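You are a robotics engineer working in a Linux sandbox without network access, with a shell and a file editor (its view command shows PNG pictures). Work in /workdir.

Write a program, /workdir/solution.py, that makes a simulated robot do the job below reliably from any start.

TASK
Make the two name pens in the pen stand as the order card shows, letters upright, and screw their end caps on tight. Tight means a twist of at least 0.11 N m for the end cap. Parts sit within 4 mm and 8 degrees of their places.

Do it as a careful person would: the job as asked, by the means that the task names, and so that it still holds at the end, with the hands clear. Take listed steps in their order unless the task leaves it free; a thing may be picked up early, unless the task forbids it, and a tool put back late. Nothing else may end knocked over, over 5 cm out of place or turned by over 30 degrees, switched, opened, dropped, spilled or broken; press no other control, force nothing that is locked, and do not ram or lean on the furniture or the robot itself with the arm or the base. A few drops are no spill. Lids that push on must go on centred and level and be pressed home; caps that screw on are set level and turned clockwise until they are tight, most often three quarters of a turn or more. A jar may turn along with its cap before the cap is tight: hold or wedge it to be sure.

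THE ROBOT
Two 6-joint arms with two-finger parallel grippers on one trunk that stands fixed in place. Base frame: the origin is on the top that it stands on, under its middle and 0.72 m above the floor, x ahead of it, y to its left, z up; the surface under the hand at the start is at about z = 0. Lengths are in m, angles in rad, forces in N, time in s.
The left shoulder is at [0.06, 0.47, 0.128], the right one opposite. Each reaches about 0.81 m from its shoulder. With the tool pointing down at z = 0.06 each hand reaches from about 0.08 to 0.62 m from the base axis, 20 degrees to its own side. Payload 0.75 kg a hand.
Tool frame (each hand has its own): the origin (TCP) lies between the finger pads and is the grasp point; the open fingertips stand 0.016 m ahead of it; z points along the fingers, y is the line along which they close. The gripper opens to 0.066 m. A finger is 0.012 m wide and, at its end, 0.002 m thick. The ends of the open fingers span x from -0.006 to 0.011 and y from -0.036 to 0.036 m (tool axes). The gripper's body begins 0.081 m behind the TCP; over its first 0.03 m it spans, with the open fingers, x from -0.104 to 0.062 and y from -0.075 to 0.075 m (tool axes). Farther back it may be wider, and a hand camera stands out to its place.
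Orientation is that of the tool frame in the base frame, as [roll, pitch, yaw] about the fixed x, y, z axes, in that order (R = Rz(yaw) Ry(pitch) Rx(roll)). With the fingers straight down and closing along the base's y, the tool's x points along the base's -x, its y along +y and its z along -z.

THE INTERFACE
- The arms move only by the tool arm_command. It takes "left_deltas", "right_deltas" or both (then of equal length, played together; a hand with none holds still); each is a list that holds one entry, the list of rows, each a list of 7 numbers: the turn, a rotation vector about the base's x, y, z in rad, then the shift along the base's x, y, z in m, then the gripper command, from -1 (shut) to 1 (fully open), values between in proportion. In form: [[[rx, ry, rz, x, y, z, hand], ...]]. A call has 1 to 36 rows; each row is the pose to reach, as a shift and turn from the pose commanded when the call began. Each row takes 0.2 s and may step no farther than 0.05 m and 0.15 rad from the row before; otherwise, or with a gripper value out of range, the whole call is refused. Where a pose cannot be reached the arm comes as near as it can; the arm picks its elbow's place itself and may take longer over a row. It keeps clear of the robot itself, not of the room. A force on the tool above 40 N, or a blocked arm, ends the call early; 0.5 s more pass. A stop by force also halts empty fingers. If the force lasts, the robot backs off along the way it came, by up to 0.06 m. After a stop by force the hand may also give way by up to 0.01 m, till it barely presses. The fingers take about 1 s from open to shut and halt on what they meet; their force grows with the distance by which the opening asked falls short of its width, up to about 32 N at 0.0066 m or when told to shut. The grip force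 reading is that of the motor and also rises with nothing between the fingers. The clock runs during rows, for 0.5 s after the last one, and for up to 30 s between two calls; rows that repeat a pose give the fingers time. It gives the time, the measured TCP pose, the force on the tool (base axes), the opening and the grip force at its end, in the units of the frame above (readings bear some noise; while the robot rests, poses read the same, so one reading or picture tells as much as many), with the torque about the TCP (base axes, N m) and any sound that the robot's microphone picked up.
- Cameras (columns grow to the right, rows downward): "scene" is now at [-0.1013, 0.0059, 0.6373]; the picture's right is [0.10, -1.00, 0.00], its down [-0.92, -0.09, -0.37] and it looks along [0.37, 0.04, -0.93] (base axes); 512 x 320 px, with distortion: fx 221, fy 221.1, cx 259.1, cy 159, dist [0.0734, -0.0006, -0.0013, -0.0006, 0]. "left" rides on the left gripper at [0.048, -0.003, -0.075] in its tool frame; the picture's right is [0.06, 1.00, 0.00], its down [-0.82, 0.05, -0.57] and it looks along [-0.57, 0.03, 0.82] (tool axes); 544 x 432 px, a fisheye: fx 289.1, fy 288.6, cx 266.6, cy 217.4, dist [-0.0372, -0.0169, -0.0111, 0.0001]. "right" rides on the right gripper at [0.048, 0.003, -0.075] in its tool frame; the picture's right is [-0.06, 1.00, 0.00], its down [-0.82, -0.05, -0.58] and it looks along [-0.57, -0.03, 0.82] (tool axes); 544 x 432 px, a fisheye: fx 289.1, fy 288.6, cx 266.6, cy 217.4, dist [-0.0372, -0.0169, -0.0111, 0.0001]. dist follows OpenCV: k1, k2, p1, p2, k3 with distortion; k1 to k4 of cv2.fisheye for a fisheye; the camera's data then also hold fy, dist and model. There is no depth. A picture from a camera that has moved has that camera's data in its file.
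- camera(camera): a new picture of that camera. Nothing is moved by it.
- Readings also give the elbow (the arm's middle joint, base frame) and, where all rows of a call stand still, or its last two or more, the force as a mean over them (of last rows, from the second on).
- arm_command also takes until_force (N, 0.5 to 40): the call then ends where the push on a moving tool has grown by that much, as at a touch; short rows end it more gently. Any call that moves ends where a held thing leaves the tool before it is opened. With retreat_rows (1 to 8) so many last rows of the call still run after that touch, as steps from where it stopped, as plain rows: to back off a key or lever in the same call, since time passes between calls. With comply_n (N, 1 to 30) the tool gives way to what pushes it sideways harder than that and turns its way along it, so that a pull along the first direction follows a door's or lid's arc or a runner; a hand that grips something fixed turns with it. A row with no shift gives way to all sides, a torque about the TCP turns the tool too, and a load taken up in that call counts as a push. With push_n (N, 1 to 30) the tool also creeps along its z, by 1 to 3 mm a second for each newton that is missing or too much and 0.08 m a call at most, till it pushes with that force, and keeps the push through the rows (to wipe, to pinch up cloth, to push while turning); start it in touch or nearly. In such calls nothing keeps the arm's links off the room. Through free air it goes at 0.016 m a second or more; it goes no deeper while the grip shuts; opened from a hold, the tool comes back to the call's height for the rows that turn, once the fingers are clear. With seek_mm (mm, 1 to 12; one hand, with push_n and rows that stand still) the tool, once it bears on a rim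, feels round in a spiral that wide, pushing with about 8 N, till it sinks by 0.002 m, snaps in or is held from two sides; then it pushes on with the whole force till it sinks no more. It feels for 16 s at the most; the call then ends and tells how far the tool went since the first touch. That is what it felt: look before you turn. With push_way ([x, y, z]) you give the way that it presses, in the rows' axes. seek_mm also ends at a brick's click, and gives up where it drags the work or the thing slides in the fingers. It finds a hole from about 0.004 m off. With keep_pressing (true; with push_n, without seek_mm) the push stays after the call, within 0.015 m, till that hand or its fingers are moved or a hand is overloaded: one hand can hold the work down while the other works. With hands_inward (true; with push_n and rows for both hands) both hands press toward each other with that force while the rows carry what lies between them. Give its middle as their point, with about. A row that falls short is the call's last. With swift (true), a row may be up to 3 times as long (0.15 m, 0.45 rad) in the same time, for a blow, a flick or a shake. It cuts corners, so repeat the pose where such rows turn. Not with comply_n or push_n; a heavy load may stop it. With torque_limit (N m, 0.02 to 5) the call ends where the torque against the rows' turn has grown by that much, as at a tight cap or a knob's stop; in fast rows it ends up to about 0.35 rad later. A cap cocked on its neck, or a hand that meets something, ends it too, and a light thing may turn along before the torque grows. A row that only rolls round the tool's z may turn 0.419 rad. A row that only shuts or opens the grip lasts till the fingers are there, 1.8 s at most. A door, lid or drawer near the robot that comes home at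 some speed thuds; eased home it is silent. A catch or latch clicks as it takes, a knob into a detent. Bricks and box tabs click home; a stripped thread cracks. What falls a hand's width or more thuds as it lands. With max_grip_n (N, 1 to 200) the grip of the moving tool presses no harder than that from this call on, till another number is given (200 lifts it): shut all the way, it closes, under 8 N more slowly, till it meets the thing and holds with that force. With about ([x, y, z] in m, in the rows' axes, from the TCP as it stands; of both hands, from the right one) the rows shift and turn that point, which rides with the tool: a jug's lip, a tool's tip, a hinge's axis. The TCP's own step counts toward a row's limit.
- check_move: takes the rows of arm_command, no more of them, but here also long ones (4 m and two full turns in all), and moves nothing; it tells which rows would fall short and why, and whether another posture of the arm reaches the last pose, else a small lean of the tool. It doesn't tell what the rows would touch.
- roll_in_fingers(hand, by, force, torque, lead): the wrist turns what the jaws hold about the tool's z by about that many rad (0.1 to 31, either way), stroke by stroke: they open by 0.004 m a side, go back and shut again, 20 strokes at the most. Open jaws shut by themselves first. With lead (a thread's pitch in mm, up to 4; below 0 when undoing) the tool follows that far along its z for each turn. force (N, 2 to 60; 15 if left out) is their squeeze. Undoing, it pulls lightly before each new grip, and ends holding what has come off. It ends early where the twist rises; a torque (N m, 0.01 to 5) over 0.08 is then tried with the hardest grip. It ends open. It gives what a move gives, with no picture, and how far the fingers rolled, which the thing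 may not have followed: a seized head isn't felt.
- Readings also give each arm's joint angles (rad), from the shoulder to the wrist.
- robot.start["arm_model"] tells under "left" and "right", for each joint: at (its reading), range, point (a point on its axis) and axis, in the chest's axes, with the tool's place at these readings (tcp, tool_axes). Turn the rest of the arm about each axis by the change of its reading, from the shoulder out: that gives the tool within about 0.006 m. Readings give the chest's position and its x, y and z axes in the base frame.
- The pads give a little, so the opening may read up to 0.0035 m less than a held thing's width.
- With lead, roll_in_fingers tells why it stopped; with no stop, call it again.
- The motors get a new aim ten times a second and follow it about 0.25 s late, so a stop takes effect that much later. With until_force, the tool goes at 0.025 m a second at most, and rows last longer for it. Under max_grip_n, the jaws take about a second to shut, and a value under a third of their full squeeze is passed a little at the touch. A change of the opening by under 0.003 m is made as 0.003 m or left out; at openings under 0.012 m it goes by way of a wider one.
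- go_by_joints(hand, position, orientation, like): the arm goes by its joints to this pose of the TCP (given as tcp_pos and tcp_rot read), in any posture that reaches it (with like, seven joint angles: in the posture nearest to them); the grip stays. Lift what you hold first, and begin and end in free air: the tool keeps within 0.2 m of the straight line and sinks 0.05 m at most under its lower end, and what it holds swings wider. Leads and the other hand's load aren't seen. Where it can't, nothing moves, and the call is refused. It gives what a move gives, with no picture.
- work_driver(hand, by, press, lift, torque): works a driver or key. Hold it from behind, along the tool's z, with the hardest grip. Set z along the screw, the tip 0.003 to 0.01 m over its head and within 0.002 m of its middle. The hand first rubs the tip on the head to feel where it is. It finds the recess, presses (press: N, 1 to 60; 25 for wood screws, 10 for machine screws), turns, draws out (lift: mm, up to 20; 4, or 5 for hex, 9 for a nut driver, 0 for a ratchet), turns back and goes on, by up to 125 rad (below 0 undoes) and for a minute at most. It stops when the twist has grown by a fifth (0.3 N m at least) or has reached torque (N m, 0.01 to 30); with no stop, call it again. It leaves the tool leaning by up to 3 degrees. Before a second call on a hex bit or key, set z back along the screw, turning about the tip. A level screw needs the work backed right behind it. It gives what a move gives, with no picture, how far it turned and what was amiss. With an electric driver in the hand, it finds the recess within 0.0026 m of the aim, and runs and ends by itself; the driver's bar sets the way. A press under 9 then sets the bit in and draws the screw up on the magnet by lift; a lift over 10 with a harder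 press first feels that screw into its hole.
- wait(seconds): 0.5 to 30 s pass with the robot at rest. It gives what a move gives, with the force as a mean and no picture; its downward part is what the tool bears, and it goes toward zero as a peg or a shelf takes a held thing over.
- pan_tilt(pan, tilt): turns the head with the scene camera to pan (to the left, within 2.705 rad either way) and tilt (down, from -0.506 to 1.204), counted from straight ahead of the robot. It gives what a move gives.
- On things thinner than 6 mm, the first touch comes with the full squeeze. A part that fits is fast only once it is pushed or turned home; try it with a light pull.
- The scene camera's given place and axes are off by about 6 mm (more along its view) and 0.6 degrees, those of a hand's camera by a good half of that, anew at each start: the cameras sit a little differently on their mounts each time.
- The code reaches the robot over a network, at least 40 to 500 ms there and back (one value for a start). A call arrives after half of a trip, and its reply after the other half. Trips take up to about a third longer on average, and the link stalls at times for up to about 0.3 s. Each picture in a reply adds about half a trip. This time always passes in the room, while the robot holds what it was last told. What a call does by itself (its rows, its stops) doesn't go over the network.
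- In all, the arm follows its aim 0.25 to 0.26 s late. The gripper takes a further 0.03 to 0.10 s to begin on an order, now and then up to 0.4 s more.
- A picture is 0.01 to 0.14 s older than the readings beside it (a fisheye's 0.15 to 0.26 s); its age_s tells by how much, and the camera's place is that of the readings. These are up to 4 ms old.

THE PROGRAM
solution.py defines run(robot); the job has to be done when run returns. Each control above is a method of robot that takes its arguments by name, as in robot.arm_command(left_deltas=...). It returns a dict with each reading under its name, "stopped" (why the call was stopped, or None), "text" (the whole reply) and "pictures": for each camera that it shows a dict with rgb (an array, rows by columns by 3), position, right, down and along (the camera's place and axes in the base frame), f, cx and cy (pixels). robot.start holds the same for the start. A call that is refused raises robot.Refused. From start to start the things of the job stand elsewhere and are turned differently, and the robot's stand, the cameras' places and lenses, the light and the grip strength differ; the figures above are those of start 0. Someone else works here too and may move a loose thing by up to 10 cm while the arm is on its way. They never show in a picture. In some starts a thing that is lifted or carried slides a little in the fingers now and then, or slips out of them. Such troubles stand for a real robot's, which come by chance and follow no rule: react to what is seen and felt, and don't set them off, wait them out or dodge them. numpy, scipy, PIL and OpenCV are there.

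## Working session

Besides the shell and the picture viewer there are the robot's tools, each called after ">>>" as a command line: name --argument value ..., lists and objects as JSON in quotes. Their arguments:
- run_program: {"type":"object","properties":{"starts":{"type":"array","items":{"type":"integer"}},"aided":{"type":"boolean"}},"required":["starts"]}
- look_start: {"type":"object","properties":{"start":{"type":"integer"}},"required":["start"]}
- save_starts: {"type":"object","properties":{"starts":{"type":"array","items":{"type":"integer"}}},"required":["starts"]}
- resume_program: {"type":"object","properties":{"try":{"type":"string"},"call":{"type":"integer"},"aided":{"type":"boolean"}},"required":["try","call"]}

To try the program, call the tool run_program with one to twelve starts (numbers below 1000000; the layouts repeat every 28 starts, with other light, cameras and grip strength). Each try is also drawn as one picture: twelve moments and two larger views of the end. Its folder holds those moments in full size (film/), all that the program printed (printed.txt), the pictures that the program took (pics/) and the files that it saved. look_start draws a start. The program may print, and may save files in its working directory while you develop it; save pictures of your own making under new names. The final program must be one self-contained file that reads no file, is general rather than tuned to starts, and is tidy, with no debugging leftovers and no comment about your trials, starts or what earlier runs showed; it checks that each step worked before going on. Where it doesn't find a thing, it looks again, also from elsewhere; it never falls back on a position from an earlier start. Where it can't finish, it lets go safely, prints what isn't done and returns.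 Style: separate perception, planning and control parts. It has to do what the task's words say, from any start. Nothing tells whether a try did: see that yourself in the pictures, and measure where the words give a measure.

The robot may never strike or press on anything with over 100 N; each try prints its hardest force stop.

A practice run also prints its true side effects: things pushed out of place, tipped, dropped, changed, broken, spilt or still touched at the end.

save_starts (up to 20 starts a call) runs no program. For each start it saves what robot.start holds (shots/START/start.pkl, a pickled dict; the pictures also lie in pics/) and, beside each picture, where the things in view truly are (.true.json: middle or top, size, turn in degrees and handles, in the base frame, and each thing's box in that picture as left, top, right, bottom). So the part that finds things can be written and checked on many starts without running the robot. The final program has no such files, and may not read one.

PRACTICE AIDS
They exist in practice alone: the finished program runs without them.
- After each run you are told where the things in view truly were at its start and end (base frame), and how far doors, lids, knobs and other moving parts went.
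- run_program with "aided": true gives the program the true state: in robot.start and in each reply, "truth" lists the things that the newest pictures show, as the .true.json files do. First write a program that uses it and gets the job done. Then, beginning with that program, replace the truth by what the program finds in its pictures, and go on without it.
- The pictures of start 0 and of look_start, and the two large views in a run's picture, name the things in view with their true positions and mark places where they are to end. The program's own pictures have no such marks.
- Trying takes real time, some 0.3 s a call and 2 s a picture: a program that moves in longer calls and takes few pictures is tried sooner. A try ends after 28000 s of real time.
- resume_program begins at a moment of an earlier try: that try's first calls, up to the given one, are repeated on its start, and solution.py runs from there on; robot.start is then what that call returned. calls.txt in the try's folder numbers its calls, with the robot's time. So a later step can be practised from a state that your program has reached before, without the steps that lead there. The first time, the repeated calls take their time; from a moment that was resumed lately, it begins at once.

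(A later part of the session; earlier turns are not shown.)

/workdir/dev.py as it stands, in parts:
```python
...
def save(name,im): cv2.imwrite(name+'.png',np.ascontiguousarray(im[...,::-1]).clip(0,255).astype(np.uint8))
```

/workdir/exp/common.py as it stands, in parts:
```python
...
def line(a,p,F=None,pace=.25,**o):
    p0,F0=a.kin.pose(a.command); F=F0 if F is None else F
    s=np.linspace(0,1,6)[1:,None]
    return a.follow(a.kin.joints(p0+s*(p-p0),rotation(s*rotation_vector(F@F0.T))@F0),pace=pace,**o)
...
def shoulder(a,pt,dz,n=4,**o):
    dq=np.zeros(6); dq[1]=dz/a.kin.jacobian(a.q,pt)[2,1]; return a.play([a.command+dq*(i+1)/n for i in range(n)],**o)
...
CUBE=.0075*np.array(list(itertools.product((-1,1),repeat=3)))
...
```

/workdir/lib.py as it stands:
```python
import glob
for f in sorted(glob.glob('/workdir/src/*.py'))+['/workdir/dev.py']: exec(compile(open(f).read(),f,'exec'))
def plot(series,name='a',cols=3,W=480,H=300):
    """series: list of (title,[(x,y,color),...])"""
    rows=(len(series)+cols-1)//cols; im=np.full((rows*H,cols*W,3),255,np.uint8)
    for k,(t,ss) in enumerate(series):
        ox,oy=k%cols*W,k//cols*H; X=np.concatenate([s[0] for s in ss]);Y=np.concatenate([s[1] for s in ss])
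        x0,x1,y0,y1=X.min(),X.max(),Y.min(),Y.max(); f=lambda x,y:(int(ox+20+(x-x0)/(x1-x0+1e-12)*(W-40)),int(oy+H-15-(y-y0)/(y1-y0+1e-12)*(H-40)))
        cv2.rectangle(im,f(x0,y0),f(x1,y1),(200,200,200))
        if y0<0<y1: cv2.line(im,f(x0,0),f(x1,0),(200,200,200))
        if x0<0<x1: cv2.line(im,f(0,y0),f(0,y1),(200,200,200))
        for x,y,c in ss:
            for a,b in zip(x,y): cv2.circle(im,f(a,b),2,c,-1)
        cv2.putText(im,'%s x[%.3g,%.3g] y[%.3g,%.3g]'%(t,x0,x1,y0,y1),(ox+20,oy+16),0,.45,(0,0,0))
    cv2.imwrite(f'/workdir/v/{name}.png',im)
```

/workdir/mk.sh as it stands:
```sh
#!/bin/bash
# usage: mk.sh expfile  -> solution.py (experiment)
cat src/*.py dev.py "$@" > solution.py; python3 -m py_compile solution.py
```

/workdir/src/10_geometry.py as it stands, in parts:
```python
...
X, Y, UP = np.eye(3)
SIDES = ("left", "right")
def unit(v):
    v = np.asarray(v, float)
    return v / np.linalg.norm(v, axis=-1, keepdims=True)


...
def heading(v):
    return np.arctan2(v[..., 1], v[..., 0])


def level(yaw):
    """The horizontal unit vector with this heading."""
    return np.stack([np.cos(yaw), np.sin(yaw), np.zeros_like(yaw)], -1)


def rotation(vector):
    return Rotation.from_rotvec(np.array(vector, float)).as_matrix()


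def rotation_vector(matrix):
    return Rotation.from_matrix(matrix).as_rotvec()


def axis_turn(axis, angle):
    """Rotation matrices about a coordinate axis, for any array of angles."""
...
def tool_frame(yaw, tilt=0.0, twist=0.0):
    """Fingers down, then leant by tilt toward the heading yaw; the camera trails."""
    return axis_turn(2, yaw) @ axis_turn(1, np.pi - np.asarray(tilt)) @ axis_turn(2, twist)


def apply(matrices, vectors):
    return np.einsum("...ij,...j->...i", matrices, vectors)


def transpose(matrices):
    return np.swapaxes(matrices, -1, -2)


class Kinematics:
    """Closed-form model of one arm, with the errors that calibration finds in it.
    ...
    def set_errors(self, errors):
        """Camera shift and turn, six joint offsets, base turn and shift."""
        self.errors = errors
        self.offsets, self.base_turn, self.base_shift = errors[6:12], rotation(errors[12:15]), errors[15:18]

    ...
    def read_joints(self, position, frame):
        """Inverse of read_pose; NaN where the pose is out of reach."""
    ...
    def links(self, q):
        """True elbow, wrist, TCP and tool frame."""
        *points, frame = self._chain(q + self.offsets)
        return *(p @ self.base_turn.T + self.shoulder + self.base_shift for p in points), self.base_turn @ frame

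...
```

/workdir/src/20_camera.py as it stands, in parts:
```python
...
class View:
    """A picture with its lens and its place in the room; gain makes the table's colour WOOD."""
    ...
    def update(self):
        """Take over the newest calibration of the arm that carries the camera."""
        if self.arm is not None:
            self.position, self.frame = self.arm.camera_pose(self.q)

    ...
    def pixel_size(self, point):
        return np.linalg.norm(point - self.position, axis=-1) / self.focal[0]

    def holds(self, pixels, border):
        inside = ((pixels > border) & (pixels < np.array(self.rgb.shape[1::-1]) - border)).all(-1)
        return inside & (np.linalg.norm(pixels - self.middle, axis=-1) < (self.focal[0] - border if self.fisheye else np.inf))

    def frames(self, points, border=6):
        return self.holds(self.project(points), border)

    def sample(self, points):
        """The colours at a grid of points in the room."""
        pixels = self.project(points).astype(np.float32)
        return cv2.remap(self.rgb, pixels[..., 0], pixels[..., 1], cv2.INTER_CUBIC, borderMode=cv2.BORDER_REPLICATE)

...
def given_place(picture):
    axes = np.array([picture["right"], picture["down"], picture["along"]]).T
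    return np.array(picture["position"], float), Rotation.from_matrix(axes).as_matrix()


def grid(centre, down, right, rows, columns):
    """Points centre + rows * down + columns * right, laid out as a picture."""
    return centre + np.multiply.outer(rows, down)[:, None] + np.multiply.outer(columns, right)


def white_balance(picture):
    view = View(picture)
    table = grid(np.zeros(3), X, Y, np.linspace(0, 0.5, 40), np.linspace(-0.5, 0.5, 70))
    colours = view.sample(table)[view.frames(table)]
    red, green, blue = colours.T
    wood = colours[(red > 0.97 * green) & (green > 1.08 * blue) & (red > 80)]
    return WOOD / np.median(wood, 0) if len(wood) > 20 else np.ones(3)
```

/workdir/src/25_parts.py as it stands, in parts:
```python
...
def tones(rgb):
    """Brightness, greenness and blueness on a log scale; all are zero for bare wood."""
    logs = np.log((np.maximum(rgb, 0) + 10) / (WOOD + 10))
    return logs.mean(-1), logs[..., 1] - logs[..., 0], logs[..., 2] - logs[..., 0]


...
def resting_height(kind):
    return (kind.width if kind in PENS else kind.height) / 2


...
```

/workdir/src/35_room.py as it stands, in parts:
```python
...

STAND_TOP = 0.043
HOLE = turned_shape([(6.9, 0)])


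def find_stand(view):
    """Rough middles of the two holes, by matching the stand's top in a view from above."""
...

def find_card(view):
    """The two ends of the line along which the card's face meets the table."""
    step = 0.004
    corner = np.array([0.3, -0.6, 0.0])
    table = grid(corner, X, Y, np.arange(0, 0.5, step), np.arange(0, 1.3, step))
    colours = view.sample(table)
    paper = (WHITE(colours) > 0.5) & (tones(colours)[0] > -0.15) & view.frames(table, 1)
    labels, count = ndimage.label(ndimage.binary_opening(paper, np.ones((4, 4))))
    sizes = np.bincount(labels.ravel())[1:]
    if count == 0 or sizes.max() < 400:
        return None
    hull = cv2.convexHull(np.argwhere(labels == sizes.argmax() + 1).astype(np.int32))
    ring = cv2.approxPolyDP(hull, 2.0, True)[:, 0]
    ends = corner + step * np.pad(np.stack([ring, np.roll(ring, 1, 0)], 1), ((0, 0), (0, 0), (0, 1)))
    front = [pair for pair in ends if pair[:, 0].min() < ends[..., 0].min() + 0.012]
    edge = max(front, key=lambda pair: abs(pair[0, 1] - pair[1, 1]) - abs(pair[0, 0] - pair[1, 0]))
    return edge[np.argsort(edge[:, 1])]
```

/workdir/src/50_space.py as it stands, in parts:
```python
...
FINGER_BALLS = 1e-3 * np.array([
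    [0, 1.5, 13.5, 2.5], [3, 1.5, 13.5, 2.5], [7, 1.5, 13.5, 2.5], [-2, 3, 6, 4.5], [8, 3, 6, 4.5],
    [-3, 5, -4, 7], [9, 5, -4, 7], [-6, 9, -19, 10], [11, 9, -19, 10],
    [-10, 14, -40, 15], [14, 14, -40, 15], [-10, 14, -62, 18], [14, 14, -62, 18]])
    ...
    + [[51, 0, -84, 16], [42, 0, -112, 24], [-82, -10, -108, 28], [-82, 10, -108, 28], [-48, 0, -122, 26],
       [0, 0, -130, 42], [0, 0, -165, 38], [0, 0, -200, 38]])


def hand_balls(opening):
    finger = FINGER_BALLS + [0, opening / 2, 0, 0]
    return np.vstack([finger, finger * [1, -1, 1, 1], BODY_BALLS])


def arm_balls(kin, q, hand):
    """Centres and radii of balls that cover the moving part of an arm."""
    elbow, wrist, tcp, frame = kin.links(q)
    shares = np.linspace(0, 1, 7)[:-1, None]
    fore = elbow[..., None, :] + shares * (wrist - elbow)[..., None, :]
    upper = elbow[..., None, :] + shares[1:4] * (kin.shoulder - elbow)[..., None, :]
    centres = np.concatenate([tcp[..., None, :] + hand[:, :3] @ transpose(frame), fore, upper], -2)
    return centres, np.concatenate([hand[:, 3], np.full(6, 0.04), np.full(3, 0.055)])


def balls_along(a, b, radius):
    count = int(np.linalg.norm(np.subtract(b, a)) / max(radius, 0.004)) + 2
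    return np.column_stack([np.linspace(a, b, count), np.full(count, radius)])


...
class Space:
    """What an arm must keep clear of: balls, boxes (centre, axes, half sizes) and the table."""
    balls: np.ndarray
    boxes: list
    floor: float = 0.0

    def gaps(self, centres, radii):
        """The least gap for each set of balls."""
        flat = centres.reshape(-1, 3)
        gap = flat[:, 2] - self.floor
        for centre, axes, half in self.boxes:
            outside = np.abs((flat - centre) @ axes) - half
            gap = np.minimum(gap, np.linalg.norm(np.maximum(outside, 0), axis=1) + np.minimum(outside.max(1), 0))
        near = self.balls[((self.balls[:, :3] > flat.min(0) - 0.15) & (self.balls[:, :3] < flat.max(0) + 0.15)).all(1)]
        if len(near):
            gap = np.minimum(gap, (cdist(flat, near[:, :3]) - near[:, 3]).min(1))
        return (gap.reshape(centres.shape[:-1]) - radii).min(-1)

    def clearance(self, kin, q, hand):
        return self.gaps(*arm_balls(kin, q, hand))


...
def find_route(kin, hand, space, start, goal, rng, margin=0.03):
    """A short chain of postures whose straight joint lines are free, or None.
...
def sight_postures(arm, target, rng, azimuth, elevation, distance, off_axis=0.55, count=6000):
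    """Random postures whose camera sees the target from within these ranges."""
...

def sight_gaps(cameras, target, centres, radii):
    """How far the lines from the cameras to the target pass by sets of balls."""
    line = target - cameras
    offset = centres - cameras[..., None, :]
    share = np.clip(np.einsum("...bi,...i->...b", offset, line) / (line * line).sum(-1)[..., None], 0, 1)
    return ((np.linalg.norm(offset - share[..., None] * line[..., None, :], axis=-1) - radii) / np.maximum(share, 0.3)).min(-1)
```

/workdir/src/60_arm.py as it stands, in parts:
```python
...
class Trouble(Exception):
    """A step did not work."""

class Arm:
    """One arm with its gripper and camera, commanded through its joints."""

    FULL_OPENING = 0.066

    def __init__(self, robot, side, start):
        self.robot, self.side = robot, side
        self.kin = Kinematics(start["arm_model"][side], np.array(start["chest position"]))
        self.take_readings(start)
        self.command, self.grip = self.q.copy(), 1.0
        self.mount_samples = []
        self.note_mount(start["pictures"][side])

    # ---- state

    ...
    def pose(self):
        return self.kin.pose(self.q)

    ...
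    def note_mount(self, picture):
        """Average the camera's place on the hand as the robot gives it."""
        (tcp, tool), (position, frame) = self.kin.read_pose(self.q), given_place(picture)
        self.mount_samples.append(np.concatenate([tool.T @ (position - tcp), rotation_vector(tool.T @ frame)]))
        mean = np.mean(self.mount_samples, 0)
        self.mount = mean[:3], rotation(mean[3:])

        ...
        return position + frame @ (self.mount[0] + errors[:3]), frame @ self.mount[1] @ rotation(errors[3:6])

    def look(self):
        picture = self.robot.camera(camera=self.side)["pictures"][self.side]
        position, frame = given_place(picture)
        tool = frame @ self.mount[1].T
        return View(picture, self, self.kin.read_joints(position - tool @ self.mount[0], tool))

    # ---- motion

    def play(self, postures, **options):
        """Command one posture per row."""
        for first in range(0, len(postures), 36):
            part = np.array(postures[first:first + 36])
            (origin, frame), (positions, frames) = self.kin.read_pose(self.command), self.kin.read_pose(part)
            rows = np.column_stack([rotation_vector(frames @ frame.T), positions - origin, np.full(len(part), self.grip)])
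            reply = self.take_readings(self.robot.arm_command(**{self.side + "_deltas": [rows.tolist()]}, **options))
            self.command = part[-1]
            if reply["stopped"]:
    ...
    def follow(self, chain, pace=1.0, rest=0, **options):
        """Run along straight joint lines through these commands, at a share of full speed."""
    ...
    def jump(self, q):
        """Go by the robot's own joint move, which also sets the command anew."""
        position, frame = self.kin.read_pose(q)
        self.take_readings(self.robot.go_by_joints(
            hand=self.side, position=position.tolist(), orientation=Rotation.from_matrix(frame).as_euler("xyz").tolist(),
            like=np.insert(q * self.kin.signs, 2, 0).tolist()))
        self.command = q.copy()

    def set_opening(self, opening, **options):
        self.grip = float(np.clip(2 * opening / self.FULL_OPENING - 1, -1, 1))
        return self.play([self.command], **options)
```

```bash
cd /workdir; python3 - <<'EOF'
p='/workdir/src/35_room.py'; s=open(p).read()
i=s.index('def find_card')
s=s[:i]+'''def find_card(view):
    """The middle and the heading of the line along which the card's face meets the table."""
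    step, best = 0.004, (0.0, None)
    xs, ys = np.arange(0.25, 0.85, step), np.arange(-0.7, 0.8, step)
    table = grid(np.zeros(3), X, Y, xs, ys)
    colours = view.sample(table)
    paper = (WHITE(colours) * (tones(colours)[0] > -0.2) * view.frames(table, 1)).astype(np.float32)
    offsets = grid(np.zeros(3), X, Y, np.arange(-30, 31) * step, np.arange(-65, 66) * step)
    for yaw in np.radians(np.arange(-24, 25, 1.5)):
        behind, along, _ = np.moveaxis(offsets @ axis_turn(2, yaw), -1, 0)
        beside = abs(along) > CARD_WIDTH / 2
        model = np.where(beside | (behind < 0), -3.0 * (abs(behind + 0.005) < 0.025), np.exp(-np.abs(behind) / 0.03))
        _, score, _, (column, row) = cv2.minMaxLoc(cv2.matchTemplate(paper, model.astype(np.float32), cv2.TM_CCORR))
        if score > max(best[0], 100):
            best = score, (np.array([xs[row + 30], ys[column + 65], 0.0]), yaw)
    return best[1]
'''
s=s.replace("STAND_TOP = 0.043\n","STAND_TOP = 0.043\nCARD_WIDTH, CARD_HEIGHT = 0.42, 0.28\n")
open(p,'w').write(s)
EOF
cat > t_room.py <<'EOF'
from lib import *
ims=[]
for s in range(28):
    st=pickle.load(open(f'shots/{s}/start.pkl','rb')); p=st['pictures']['scene']; v=View(p,white_balance(p))
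    c,yaw=find_card(v); im=v.sample(grid(np.zeros(3),X,Y,np.arange(.7,.3,-.003),np.arange(.6,-.5,-.003))).clip(0,255).astype(np.uint8)
    f=lambda p:(int((.6-p[1])/.003),int((.7-p[0])/.003)); e=level(yaw+np.pi/2)*.21
    cv2.line(im,f(c+e),f(c-e),(255,0,0),1); ims.append(im)
ims+=[im*0]*2
save('v/a',np.vstack([np.hstack(ims[i*5:i*5+5]) for i in range(6)]))
EOF
python3 t_room.py
```

```text
(no output)
```

View /workdir/v/a.png

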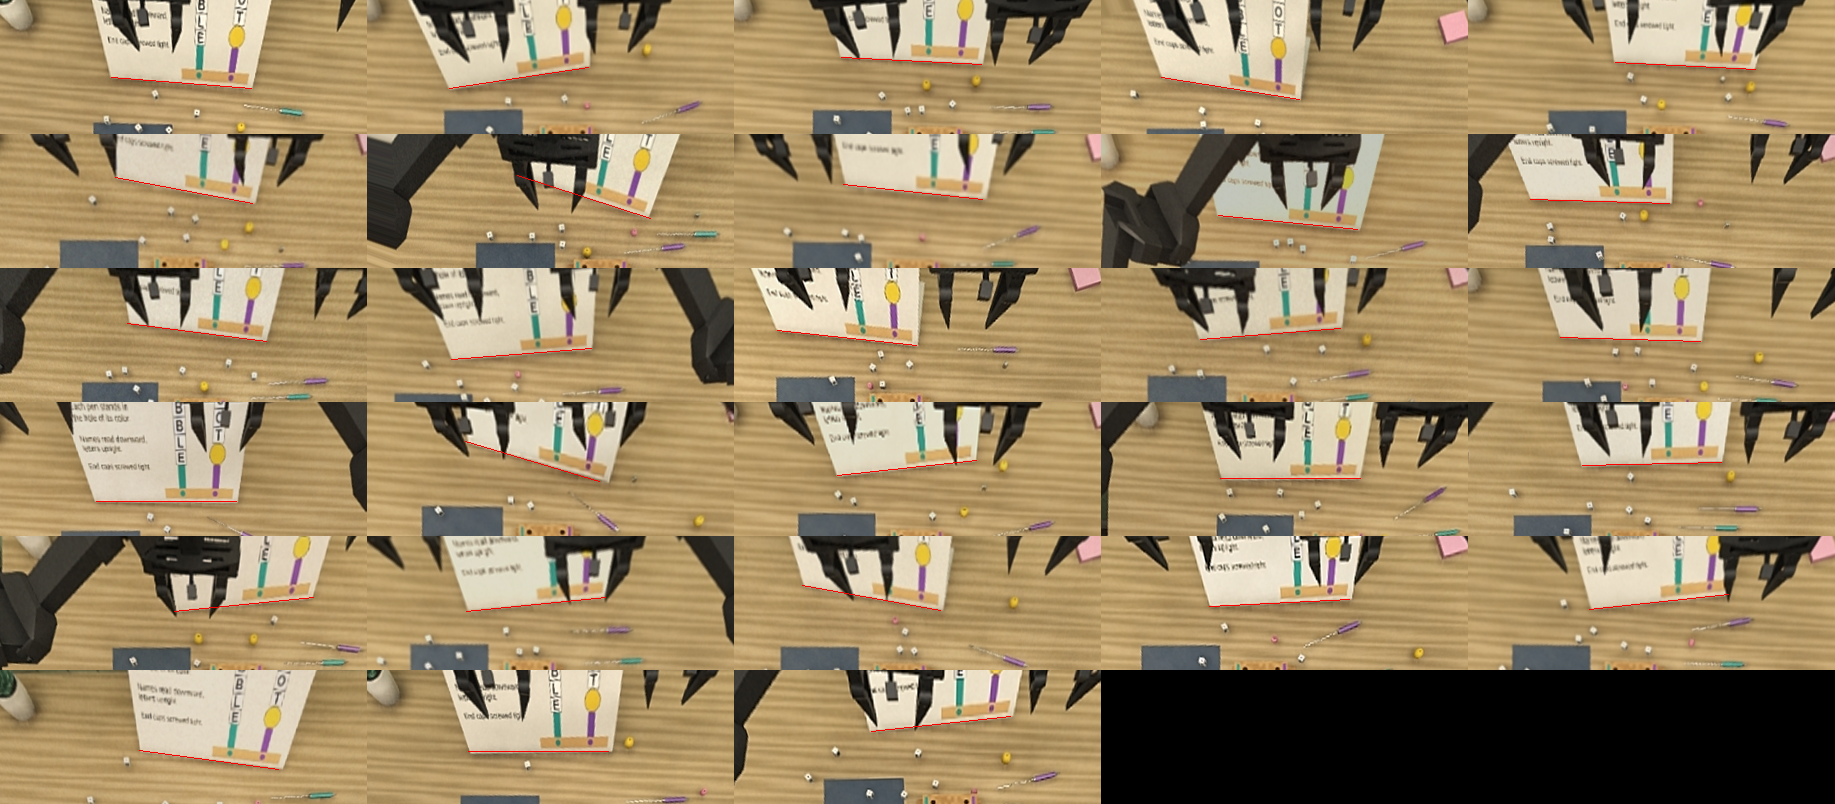

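```bash
cd /workdir; cat > src/40_calibration.py <<'EOF'


# ---- Calibration of both arms and the scene camera on the beads that lie about

MARK_KINDS = (CUBE, PINK, YELLOW, TEAL, PURPLE)


def match_roughly(view, marks):
    """(view, mark number, spot) for the marks that an uncalibrated view shows."""
    spots = [spot for spot, _ in sightings(view, slack=0.15) if spot.kind in MARK_KINDS]
    if len(spots) < 4:
        return []
    seen = np.array([spot.direction for spot in spots])
    expected = unit((np.array([mark.position for mark in marks]) - view.position) @ view.frame)
    unlike = 9.0 * np.array([[mark.kind is not spot.kind for spot in spots] for mark in marks])
    best = 3.0, []
    for i, j in np.argwhere(cdist(expected, seen) + unlike < 0.2):
        turn = rotation(np.cross(expected[i], seen[j]))
        for gate in (0.07, 0.05, 0.035):
            misses = cdist(expected @ turn.T, seen) + unlike
            rows, columns = linear_sum_assignment(np.minimum(misses, gate))
            near = misses[rows, columns] < gate
            rows, columns = rows[near], columns[near]
            if len(rows) < 3:
                break
            turn = Rotation.align_vectors(seen[columns], expected[rows])[0].as_matrix()
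        score = (1 - 0.5 * misses[rows, columns] / gate).sum() - 3 * np.linalg.norm(rotation_vector(turn))
        if score > best[0]:
            best = score, [(view, row, spots[column]) for row, column in zip(rows, columns)]
    return best[1]


def match_closely(view, marks, gate):
    matches = []
    for spot, place in sightings(view):
        misses = [np.linalg.norm(place - mark.position) if mark.kind is spot.kind else 1.0 for mark in marks]
        if spot.kind in MARK_KINDS and min(misses) < gate:
            matches.append((view, int(np.argmin(misses)), spot))
    return matches


def adjust(arms, head, marks, matches):
    """Bundle adjustment of the arms' errors, the head's error and the marks' places."""
    groups = [[m for m in matches if m[0].arm is owner] for owner in (*arms, head)]
    data = [(owner, np.array([view.q for view, _, _ in group]), [number for _, number, _ in group],
             np.array([spot.direction for _, _, spot in group]),
             np.array([3.0 if spot.kind in PENS else 1.0 for _, _, spot in group]))
            for owner, group in zip((*arms, head), groups) if group]
    places = np.array([mark.position for mark in marks])
    spread = np.concatenate([Kinematics.ERROR_SPREAD] * 2 + [Head.ERROR_SPREAD, np.full(2 * len(marks), 0.03)])

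    def take(x):
        x = x * spread
        for arm, errors in zip(arms, x[:36].reshape(2, 18)):
            arm.kin.set_errors(errors)
        head.errors = x[36:42]
        return places + np.pad(x[42:].reshape(-1, 2), ((0, 0), (0, 1)))

    def residuals(x):
        points, parts = take(x), [x]
        for owner, q, numbers, seen, doubt in data:
            position, frame = owner.camera_pose(q)
            lines = apply(transpose(frame), points[numbers] - position)
            misses = (unit(lines) - seen) / (doubt * (0.0011 + 0.0003 / np.linalg.norm(lines, axis=1)))[:, None]
            squares = (misses ** 2).sum(1, keepdims=True) / 4 + 1e-12
            parts.append((misses * np.sqrt(np.log1p(squares) / squares)).ravel())
        return np.concatenate(parts)

    first = np.concatenate([arms[0].kin.errors, arms[1].kin.errors, head.errors, np.zeros(2 * len(marks))]) / spread
    for mark, place in zip(marks, take(least_squares(residuals, first, max_nfev=60).x)):
        mark.position = place
    for view, _, _ in matches:
        view.update()
EOF
cat > src/48_bench.py <<'EOF'


# ---- What is known about the bench

PEN_BELOW, PEN_ABOVE = 0.045, 0.145    # from the middle of the barrel to the nib and to the rod's tip
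ROD_TOP, ROD_LENGTH = 0.194, 0.109     # of a pen that stands in its hole


@dataclass(eq=False)
class Part:
    kind: Kind
    position: np.ndarray
    frame: np.ndarray = field(default_factory=lambda: np.eye(3))
    letters: np.ndarray = field(default_factory=lambda: np.zeros(len(LETTERS)))
    weight: float = 0.0

    def balls(self):
        if self.kind not in PENS:
            return np.array([[*self.position, (0.66 if self.kind is CUBE else 0.52) * self.kind.width]])
        along = [self.position + self.frame[:, 2] * z for z in (0.006 - PEN_BELOW, 0.032, PEN_ABOVE)]
        return np.vstack([balls_along(along[0], along[1], 0.007), balls_along(along[1], along[2], 0.003)])


class Bench:
    """The fixed things, the parts that lie loose, and what is on the pens that stand."""

    def __init__(self, arms, post_top):
        self.bases = [arm.kin.shoulder * [1, 1, 0] for arm in arms]
        self.post_top = post_top
        self.holes = self.card = None
        self.parts = []
        self.stacks = {}

    def space(self, extra_balls=(), without=None):
        """The obstacles, but for one part or one standing pen."""
        columns = [[0, 0, 0.056, 0.012]]
        boxes = [(np.array([0.78, 0, 0.5]), np.eye(3), np.array([0.15, 1.0, 0.5]))]
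        for base in self.bases:
            columns += [[*base[:2], 0.106, 0.022], [*base[:2], 0.07, 0.18]]
            boxes.append((base + [-0.11, 0, 0.04], np.eye(3), np.array([0.06, 0.055, 0.05])))
        if self.card is not None:
            axes = axis_turn(2, self.card[1]) @ axis_turn(1, 0.17)
            half = np.array([0.06, CARD_WIDTH / 2 + 0.01, CARD_HEIGHT / 2 + 0.02])
            boxes.append((self.card[0] + axes @ [half[0] - 0.005, 0, CARD_HEIGHT / 2], axes, half))
        if self.holes is not None:
            middle = (self.holes[TEAL] + self.holes[PURPLE]) / 2 * [1, 1, 0]
            axes = axis_turn(2, heading(self.holes[TEAL] - self.holes[PURPLE]))
            boxes += [(middle, axes, np.array([0.076, 0.023, STAND_TOP])), (middle, axes, np.array([0.096, 0.036, 0.009]))]
        for pen, stack in self.stacks.items():
            if pen is not without:
                beads = sum(kind_of(item).height for item in stack)
                columns += [[*self.holes[pen][:2], 0.007, ROD_TOP + 0.002]]
                columns += [[*self.holes[pen][:2], 0.014, ROD_TOP - ROD_LENGTH + beads]] if stack else []
        balls = [balls_along([0, 0, 0.03], self.post_top, 0.04), [[*self.post_top, 0.08]], *extra_balls]
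        balls += [part.balls() for part in self.parts if part is not without]
        return Space(np.vstack(balls), np.array(columns), boxes)

    def fixtures(self):
        """The obstacles that are no loose parts."""
        loose, self.parts = self.parts, []
        space, self.parts = self.space(), loose
        return space

    def sightings(self, view):
        """The view's sightings that lie on the open table, in free sight."""
        found, space = sightings(view), self.fixtures()
        if not found:
            return []
        places = np.array([place for _, place in found])
        lines = places[:, None] + np.linspace(0.003, 0.3, 50)[:, None] * unit(view.position - places)[:, None]
        reach = np.linalg.norm(view.position - places, axis=1)[:, None] > np.linspace(0.003, 0.3, 50)
        free = space.gaps(lines, np.where(reach, -0.003, -1.0)) > 0
        free &= (places[:, 0] > -0.14) & (np.abs(places[:, 1]) < 0.66)
        return [sighting for sighting, is_free in zip(found, free) if is_free]


def kind_of(item):
    """The kind of an entry of the order."""
    return CUBE if isinstance(item, str) else item


def gather(bench, views, gate=0.012):
    """Parts from the sightings that agree between views, the best attested first."""
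    found = [(spot, place, view) for view in views for spot, place in bench.sightings(view)]
    parts = []
    for kind in KINDS:
        own = [entry for entry in found if entry[0].kind is kind]
        places = np.array([place for _, place, _ in own]).reshape(-1, 3)
        pixels = np.array([view.pixel_size(place) for _, place, view in own])
        weights = 1 / (1 + (pixels / 0.001) ** 2)
        near = cdist(places, places) < gate + 2 * np.maximum.outer(pixels, pixels)
        while weights.any():
            members = near[np.argmax(near @ weights * (weights > 0))] & (weights > 0)
            position = np.average(places[members], 0, weights[members])
            parts.append(Part(kind, np.append(position[:2], resting_height(kind)), weight=weights[members].sum()))
            weights[members] = 0
    return sorted(parts, key=lambda part: -part.weight)


def wanted(kind):
    """How many parts of this kind the order takes."""
    return 1 if kind in PENS else 2 if kind is CAP else sum(kind_of(item) is kind for items in ORDER.values() for item in items)
EOF
cat > src/45_letters.py <<'EOF'


# ---- Reading the letters

LETTERS = "PEBLSOT"
EOF
python3 - <<'EOF'
p='/workdir/src/50_space.py'; s=open(p).read()
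i=s.index('def arm_balls'); j=s.index('def balls_along')
s=s[:i]+'''def arm_balls(kin, q, hand):
    """Centres and radii of balls that cover the hand and the forearm."""
    elbow, wrist, tcp, frame = kin.links(q)
    fore = elbow[..., None, :] + np.linspace(0, 1, 7)[:-1, None] * (wrist - elbow)[..., None, :]
    centres = np.concatenate([tcp[..., None, :] + hand[:, :3] @ transpose(frame), fore], -2)
    return centres, np.concatenate([hand[:, 3], [0.055, 0.05, 0.04, 0.04, 0.04, 0.04]])


'''+s[j:]
s=s.replace('''    """What an arm must keep clear of: balls, boxes (centre, axes, half sizes) and the table."""
    balls: np.ndarray
    boxes: list
    floor: float = 0.0
''','''    """What an arm must keep clear of, besides the table."""
    balls: np.ndarray      # x, y, z, radius
    columns: np.ndarray    # x, y, radius, top
    boxes: list            # centre, axes, half sizes
''')
s=s.replace("""        gap = flat[:, 2] - self.floor
""","""        outside = np.stack([cdist(flat[:, :2], self.columns[:, :2]) - self.columns[:, 2], flat[:, 2:] - self.columns[:, 3]])
        gap = np.minimum(flat[:, 2], (np.hypot(*np.maximum(outside, 0)) + np.minimum(outside.max(0), 0)).min(1))
""")
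s=s.replace("""        return self.gaps(*arm_balls(kin, q, hand))
""","""        centres, radii = arm_balls(kin, q, hand)
        elbow = centres[..., len(hand), :]
        upper_arm = segment_gaps(kin.shoulder, elbow, centres[..., :len(hand), :])[0] - hand[:, 3] - 0.04
        return np.minimum(self.gaps(centres, radii), upper_arm.min(-1))
""")
i=s.index('def sight_gaps')
s=s[:i]+'''def segment_gaps(start, end, points):
    """How far sets of points are from line segments, and how far along these."""
    line, offset = end - start, points - np.asarray(start)[..., None, :]
    share = np.clip(np.einsum("...bi,...i->...b", offset, line) / (line * line).sum(-1)[..., None], 0, 1)
    return np.linalg.norm(offset - share[..., None] * line[..., None, :], axis=-1), share


def sight_gaps(cameras, target, centres, radii):
    """How far, seen at the target, the lines of sight pass by sets of balls."""
    gaps, share = segment_gaps(cameras, target, centres)
    return ((gaps - radii) / np.maximum(share, 0.3)).min(-1)


def in_sight(arm, q, points):
    """For each posture and point: whether the camera frames it, clear of the open fingers."""
    (camera, axes), (tcp, tool) = arm.camera_pose(q), arm.kin.pose(q)
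    framed = arm.lens.holds(arm.lens.pixels((points - camera[:, None]) @ axes), 20)
    fingers = hand_balls(arm.opening)[:2 * len(FINGER_BALLS)]
    return framed & (sight_gaps(arm.mount[0], (points - tcp[:, None]) @ tool, fingers[:, :3], fingers[:, 3]) > 0.01)


def survey_postures(arm, space, marks, cells, rng, count):
    """Postures that between them show these cells of the table and tell most about the arm's errors."""
    q = np.vstack([sight_postures(arm, target, rng, (-np.pi, np.pi), (0.7, 1.4), (0.16, 0.32), count=60)
                   for target in np.vstack([marks, cells[::3]])])
    q = q[arm.kin.pose(q)[1][:, 2, 2] < -0.45]
    q = rng.permutation(q[space.clearance(arm.kin, q, hand_balls(arm.FULL_OPENING)) > 0.06])[:400]
    cameras = arm.camera_pose(q)[0]
    covers = in_sight(arm, q, cells) & (cdist(cameras, cells) < 0.36)
    sharpness = in_sight(arm, q, marks) / (0.0003 + 0.002 * cdist(cameras, marks) ** 0.5 * (1 + cdist(cameras, marks) ** 2 / 0.2))

    def lines(errors):
        arm.kin.set_errors(errors)
        position, frame = arm.camera_pose(q)
        return unit((marks - position[:, None]) @ frame) * sharpness[..., None]

    errors = arm.kin.errors
    slopes = np.stack([lines(errors + 0.01 * step) for step in np.diag(Kinematics.ERROR_SPREAD)], -1)
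    slopes = (slopes - lines(errors)[..., None]).reshape(len(q), -1, 18) / 0.01
    gains = transpose(slopes) @ slopes
    known, worth, chosen = np.eye(18), np.full(len(cells), 25 / len(cells)), []
    for _ in range(count):
        chosen.append(np.argmax(np.linalg.slogdet(known + gains)[1] + covers @ worth))
        known, worth = known + gains[chosen[-1]], worth * np.where(covers[chosen[-1]], 0.5, 1)
    tour, left = [arm.q], list(q[np.unique(chosen)])
    while left:
        tour.append(left.pop(int(np.argmin(np.abs(np.array(left) - tour[-1]).max(1)))))
    return tour[1:]
'''
open(p,'w').write(s)
p='/workdir/src/60_arm.py'; s=open(p).read()
s=s.replace('''        self.mount_samples = []
        self.note_mount(start["pictures"][side])
''','''        self.mount_samples = []
        self.note_mount(start["pictures"][side])
        self.gain, self.lens = white_balance(start["pictures"][side]), View(start["pictures"][side])
''')
i=s.index('    def look(self)'); j=s.index('    # ---- motion')
s=s[:i]+'''    def look(self):
        reply = self.robot.camera(camera=self.side)
        return self.view_of(reply["pictures"][self.side])

    def view_of(self, picture):
        position, frame = given_place(picture)
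        tool = frame @ self.mount[1].T
        return View(picture, self.gain, self, self.kin.read_joints(position - tool @ self.mount[0], tool))

    def whole_balls(self, q=None, load=NO_BALLS):
        """This arm as an obstacle for the other."""
        q = self.q if q is None else q
        centres, radii = arm_balls(self.kin, q, np.vstack([hand_balls(self.opening), load]))
        return np.vstack([np.column_stack([centres, radii]), balls_along(self.kin.shoulder, self.kin.links(q)[0], 0.055)])

'''+s[j:]
s=s.replace('''class Arm:''','''class Head:
    """The scene camera."""

    ERROR_SPREAD = np.repeat([0.007, 0.012], 3)

    def __init__(self, robot, start):
        self.robot, self.errors = robot, np.zeros(6)
        self.gain = white_balance(start["pictures"]["scene"])

    def camera_pose(self, given):
        frame = rotation(given[..., 3:])
        return given[..., :3] + frame @ self.errors[:3], frame @ rotation(self.errors[3:])

    def look(self):
        return self.view_of(self.robot.camera(camera="scene")["pictures"]["scene"])

    def view_of(self, picture):
        position, frame = given_place(picture)
        return View(picture, self.gain, self, np.concatenate([position, rotation_vector(frame)]))


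class Arm:''')
open(p,'w').write(s)
p='/workdir/src/50_space.py'; s=open(p).read()
s=s.replace("def hand_balls(","NO_BALLS = np.zeros((0, 4))\n\n\ndef hand_balls(").replace("-200, 38]])\n\n\nNO_BALLS","-200, 38]])\nNO_BALLS")
open(p,'w').write(s)
EOF
cat > src/70_job.py <<'EOF'


class Workshop:
    """Both arms and the head at the bench: safe travel, looking around, keeping track of the parts."""

    def __init__(self, robot):
        self.robot, self.rng = robot, np.random.default_rng(1)
        self.arms = [Arm(robot, side, robot.start) for side in SIDES]
        self.head = Head(robot, robot.start)
        self.first_view = self.head.view_of(robot.start["pictures"]["scene"])
        self.bench = Bench(self.arms, self.first_view.position + [-0.06, 0, -0.04])

    def other(self, arm):
        return self.arms[arm is self.arms[0]]

    def space(self, arm, extra_balls=(), without=None):
        return self.bench.space([self.other(arm).whole_balls(), *extra_balls], without)

    def travel(self, arm, q, load=NO_BALLS, margin=0.03, pace=0.85):
        hand = np.vstack([hand_balls(max(arm.opening, arm.asked_opening())), load])
        route = find_route(arm.kin, hand, self.space(arm), arm.q, q, self.rng, margin)
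        if route is None:
            raise Trouble(f"no free way for the {arm.side} arm")
        arm.follow(route[1:], pace)

    def park(self, arm, **options):
        yaw = -0.15 * np.sign(arm.kin.shoulder[1])
        q = arm.kin.read_joints(arm.kin.shoulder + 0.24 * level(yaw) + 0.08 * UP, tool_frame(yaw, 0.1))
        if np.abs(q - arm.q).max() > 0.1:
            self.travel(arm, q, **options)

    def survey(self):
        """Find the fixed things, calibrate the arms, and map the parts."""
        bench = self.bench
        bench.card = find_card(self.first_view)
        for arm in self.arms:
            arm.jump(arm.q)
        for arm in self.arms:
            self.park(arm, margin=0.05)
        overviews = [self.first_view, self.head.look()]
        bench.card, bench.holes = find_card(overviews[1]), find_stand(overviews[1])
        marks = [part for part in gather(bench, overviews) if part.kind in MARK_KINDS]
        cells = grid(np.zeros(3), X, Y, np.arange(-0.05, 0.56, 0.05), np.arange(-0.58, 0.6, 0.05)).reshape(-1, 3)
        cells = cells[bench.fixtures().gaps(cells[:, None] + 0.02 * UP, 0.0) > 0.01]
        views = []
        for arm in self.arms:
            own = cells[cells[:, 1] * np.sign(arm.kin.shoulder[1]) > -0.05]
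            for q in survey_postures(arm, self.space(arm), np.array([mark.position for mark in marks]), own, self.rng, 12):
                self.travel(arm, q, margin=0.06)
                views.append(arm.look())
            self.park(arm, margin=0.06)
        return overviews, views
EOF
python3 - <<'EOF'
p='/workdir/src/60_arm.py'; s=open(p).read()
s=s.replace('''    def set_opening(''','''    def asked_opening(self):
        return (self.grip + 1) / 2 * self.FULL_OPENING

    def set_opening(''')
open(p,'w').write(s)
EOF
cat > dev.py <<'EOF'


# ---- development helpers
import pickle, os, sys, time
np.set_printoptions(precision=4, suppress=True, linewidth=200)
def short(r):
    return ' | '.join(l for l in r['text'].split('\n') if not l.startswith(('left_','right_','chest','head','t:')) and 'joints allow' not in l)
CALLS=[]
class Spy:
    def __init__(s,robot): s.r=robot; s.start=robot.start; s.Refused=robot.Refused
    def __getattr__(s,name):
        def f(**k):
            r=getattr(s.r,name)(**k); CALLS.append((name,k,r))
            if r.get('stopped'): print('STOP',short(r))
            return r
        return f
def dump_calls(robot): pickle.dump((robot.start,CALLS),open('calls.pkl','wb'))
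def save(name,im): cv2.imwrite(name+'.png',np.ascontiguousarray(im[...,::-1]).clip(0,255).astype(np.uint8))
EOF
cat > exp/s1.py <<'EOF'
def run(robot):
    robot=Spy(robot); t=time.time()
    try:
        w=Workshop(robot); w.survey(); print(len(CALLS),time.time()-t)
        L=w.arms[0]
        for tg in ([.06,-.47,.06],[0,0,.06]):
            q=sight_postures(L,np.array(tg),w.rng,(0,3),(0,.25),(.2,.6),count=20000); q=q[w.space(L).clearance(L.kin,q,hand_balls(.066))>.04]
            w.travel(L,q[np.linalg.norm(L.camera_pose(q)[0]-tg,axis=1).argmin()]); L.look()
    finally: dump_calls(robot)
EOF
./mk.sh exp/s1.py; python3 - <<'EOF'
import sys; sys.path.insert(0,'/workdir')
from lib import *
class Fake:
    Refused=Exception
    def __init__(s,n): s.start=pickle.load(open(f'/workdir/shots/{n}/start.pkl','rb'))
    def camera(s,camera): return s.start
def play(a,P,**o): a.command=a.q=np.array(P[-1]); play.n+=len(P)
play.n=0
Arm.play=play; Arm.jump=lambda a,q:None
for n in (0,3):
    t=time.time(); w=Workshop(Fake(n)); w.survey(); print(time.time()-t,play.n)
EOF
```

```text
1.8012988567352295 433
1.535799264907837 834
```

```bash
cd /workdir; ls; wc -l src/*.py; cat mk.sh; cat dev.py; cat exp/s1.py; cat lib.py
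```

```text
E2.pkl
T2.pkl
__pycache__
base0.py
cal0.py
dev.py
exp
exp0.py
exp1.py
geo0.py
lib.py
mk.sh
mont.py
old
pics
runs
shots
solution.py
src
start0
t_col.py
t_room.py
t_spots.py
t_tone.py
t_top.py
v
  146 src/10_geometry.py
  102 src/20_camera.py
  122 src/25_parts.py
   90 src/30_outline.py
   48 src/35_room.py
   73 src/40_calibration.py
    5 src/45_letters.py
  102 src/48_bench.py
  169 src/50_space.py
  130 src/60_arm.py
   52 src/70_job.py
 1039 total
#!/bin/bash
# usage: mk.sh expfile  -> solution.py (experiment)
cat src/*.py dev.py "$@" > solution.py; python3 -m py_compile solution.py


# ---- development helpers
import pickle, os, sys, time
np.set_printoptions(precision=4, suppress=True, linewidth=200)
def short(r):
    return ' | '.join(l for l in r['text'].split('\n') if not l.startswith(('left_','right_','chest','head','t:')) and 'joints allow' not in l)
CALLS=[]
class Spy:
    def __init__(s,robot): s.r=robot; s.start=robot.start; s.Refused=robot.Refused
    def __getattr__(s,name):
        def f(**k):
            r=getattr(s.r,name)(**k); CALLS.append((name,k,r))
            if r.get('stopped'): print('STOP',short(r))
            return r
        return f
def dump_calls(robot): pickle.dump((robot.start,CALLS),open('calls.pkl','wb'))
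def save(name,im): cv2.imwrite(name+'.png',np.ascontiguousarray(im[...,::-1]).clip(0,255).astype(np.uint8))
def run(robot):
    robot=Spy(robot); t=time.time()
    try:
        w=Workshop(robot); w.survey(); print(len(CALLS),time.time()-t)
        L=w.arms[0]
        for tg in ([.06,-.47,.06],[0,0,.06]):
            q=sight_postures(L,np.array(tg),w.rng,(0,3),(0,.25),(.2,.6),count=20000); q=q[w.space(L).clearance(L.kin,q,hand_balls(.066))>.04]
            w.travel(L,q[np.linalg.norm(L.camera_pose(q)[0]-tg,axis=1).argmin()]); L.look()
    finally: dump_calls(robot)
import glob
for f in sorted(glob.glob('/workdir/src/*.py'))+['/workdir/dev.py']: exec(compile(open(f).read(),f,'exec'))
def plot(series,name='a',cols=3,W=480,H=300):
    """series: list of (title,[(x,y,color),...])"""
    rows=(len(series)+cols-1)//cols; im=np.full((rows*H,cols*W,3),255,np.uint8)
    for k,(t,ss) in enumerate(series):
        ox,oy=k%cols*W,k//cols*H; X=np.concatenate([s[0] for s in ss]);Y=np.concatenate([s[1] for s in ss])
        x0,x1,y0,y1=X.min(),X.max(),Y.min(),Y.max(); f=lambda x,y:(int(ox+20+(x-x0)/(x1-x0+1e-12)*(W-40)),int(oy+H-15-(y-y0)/(y1-y0+1e-12)*(H-40)))
        cv2.rectangle(im,f(x0,y0),f(x1,y1),(200,200,200))
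        if y0<0<y1: cv2.line(im,f(x0,0),f(x1,0),(200,200,200))
        if x0<0<x1: cv2.line(im,f(0,y0),f(0,y1),(200,200,200))
        for x,y,c in ss:
            for a,b in zip(x,y): cv2.circle(im,f(a,b),2,c,-1)
        cv2.putText(im,'%s x[%.3g,%.3g] y[%.3g,%.3g]'%(t,x0,x1,y0,y1),(ox+20,oy+16),0,.45,(0,0,0))
    cv2.imwrite(f'/workdir/v/{name}.png',im)
```

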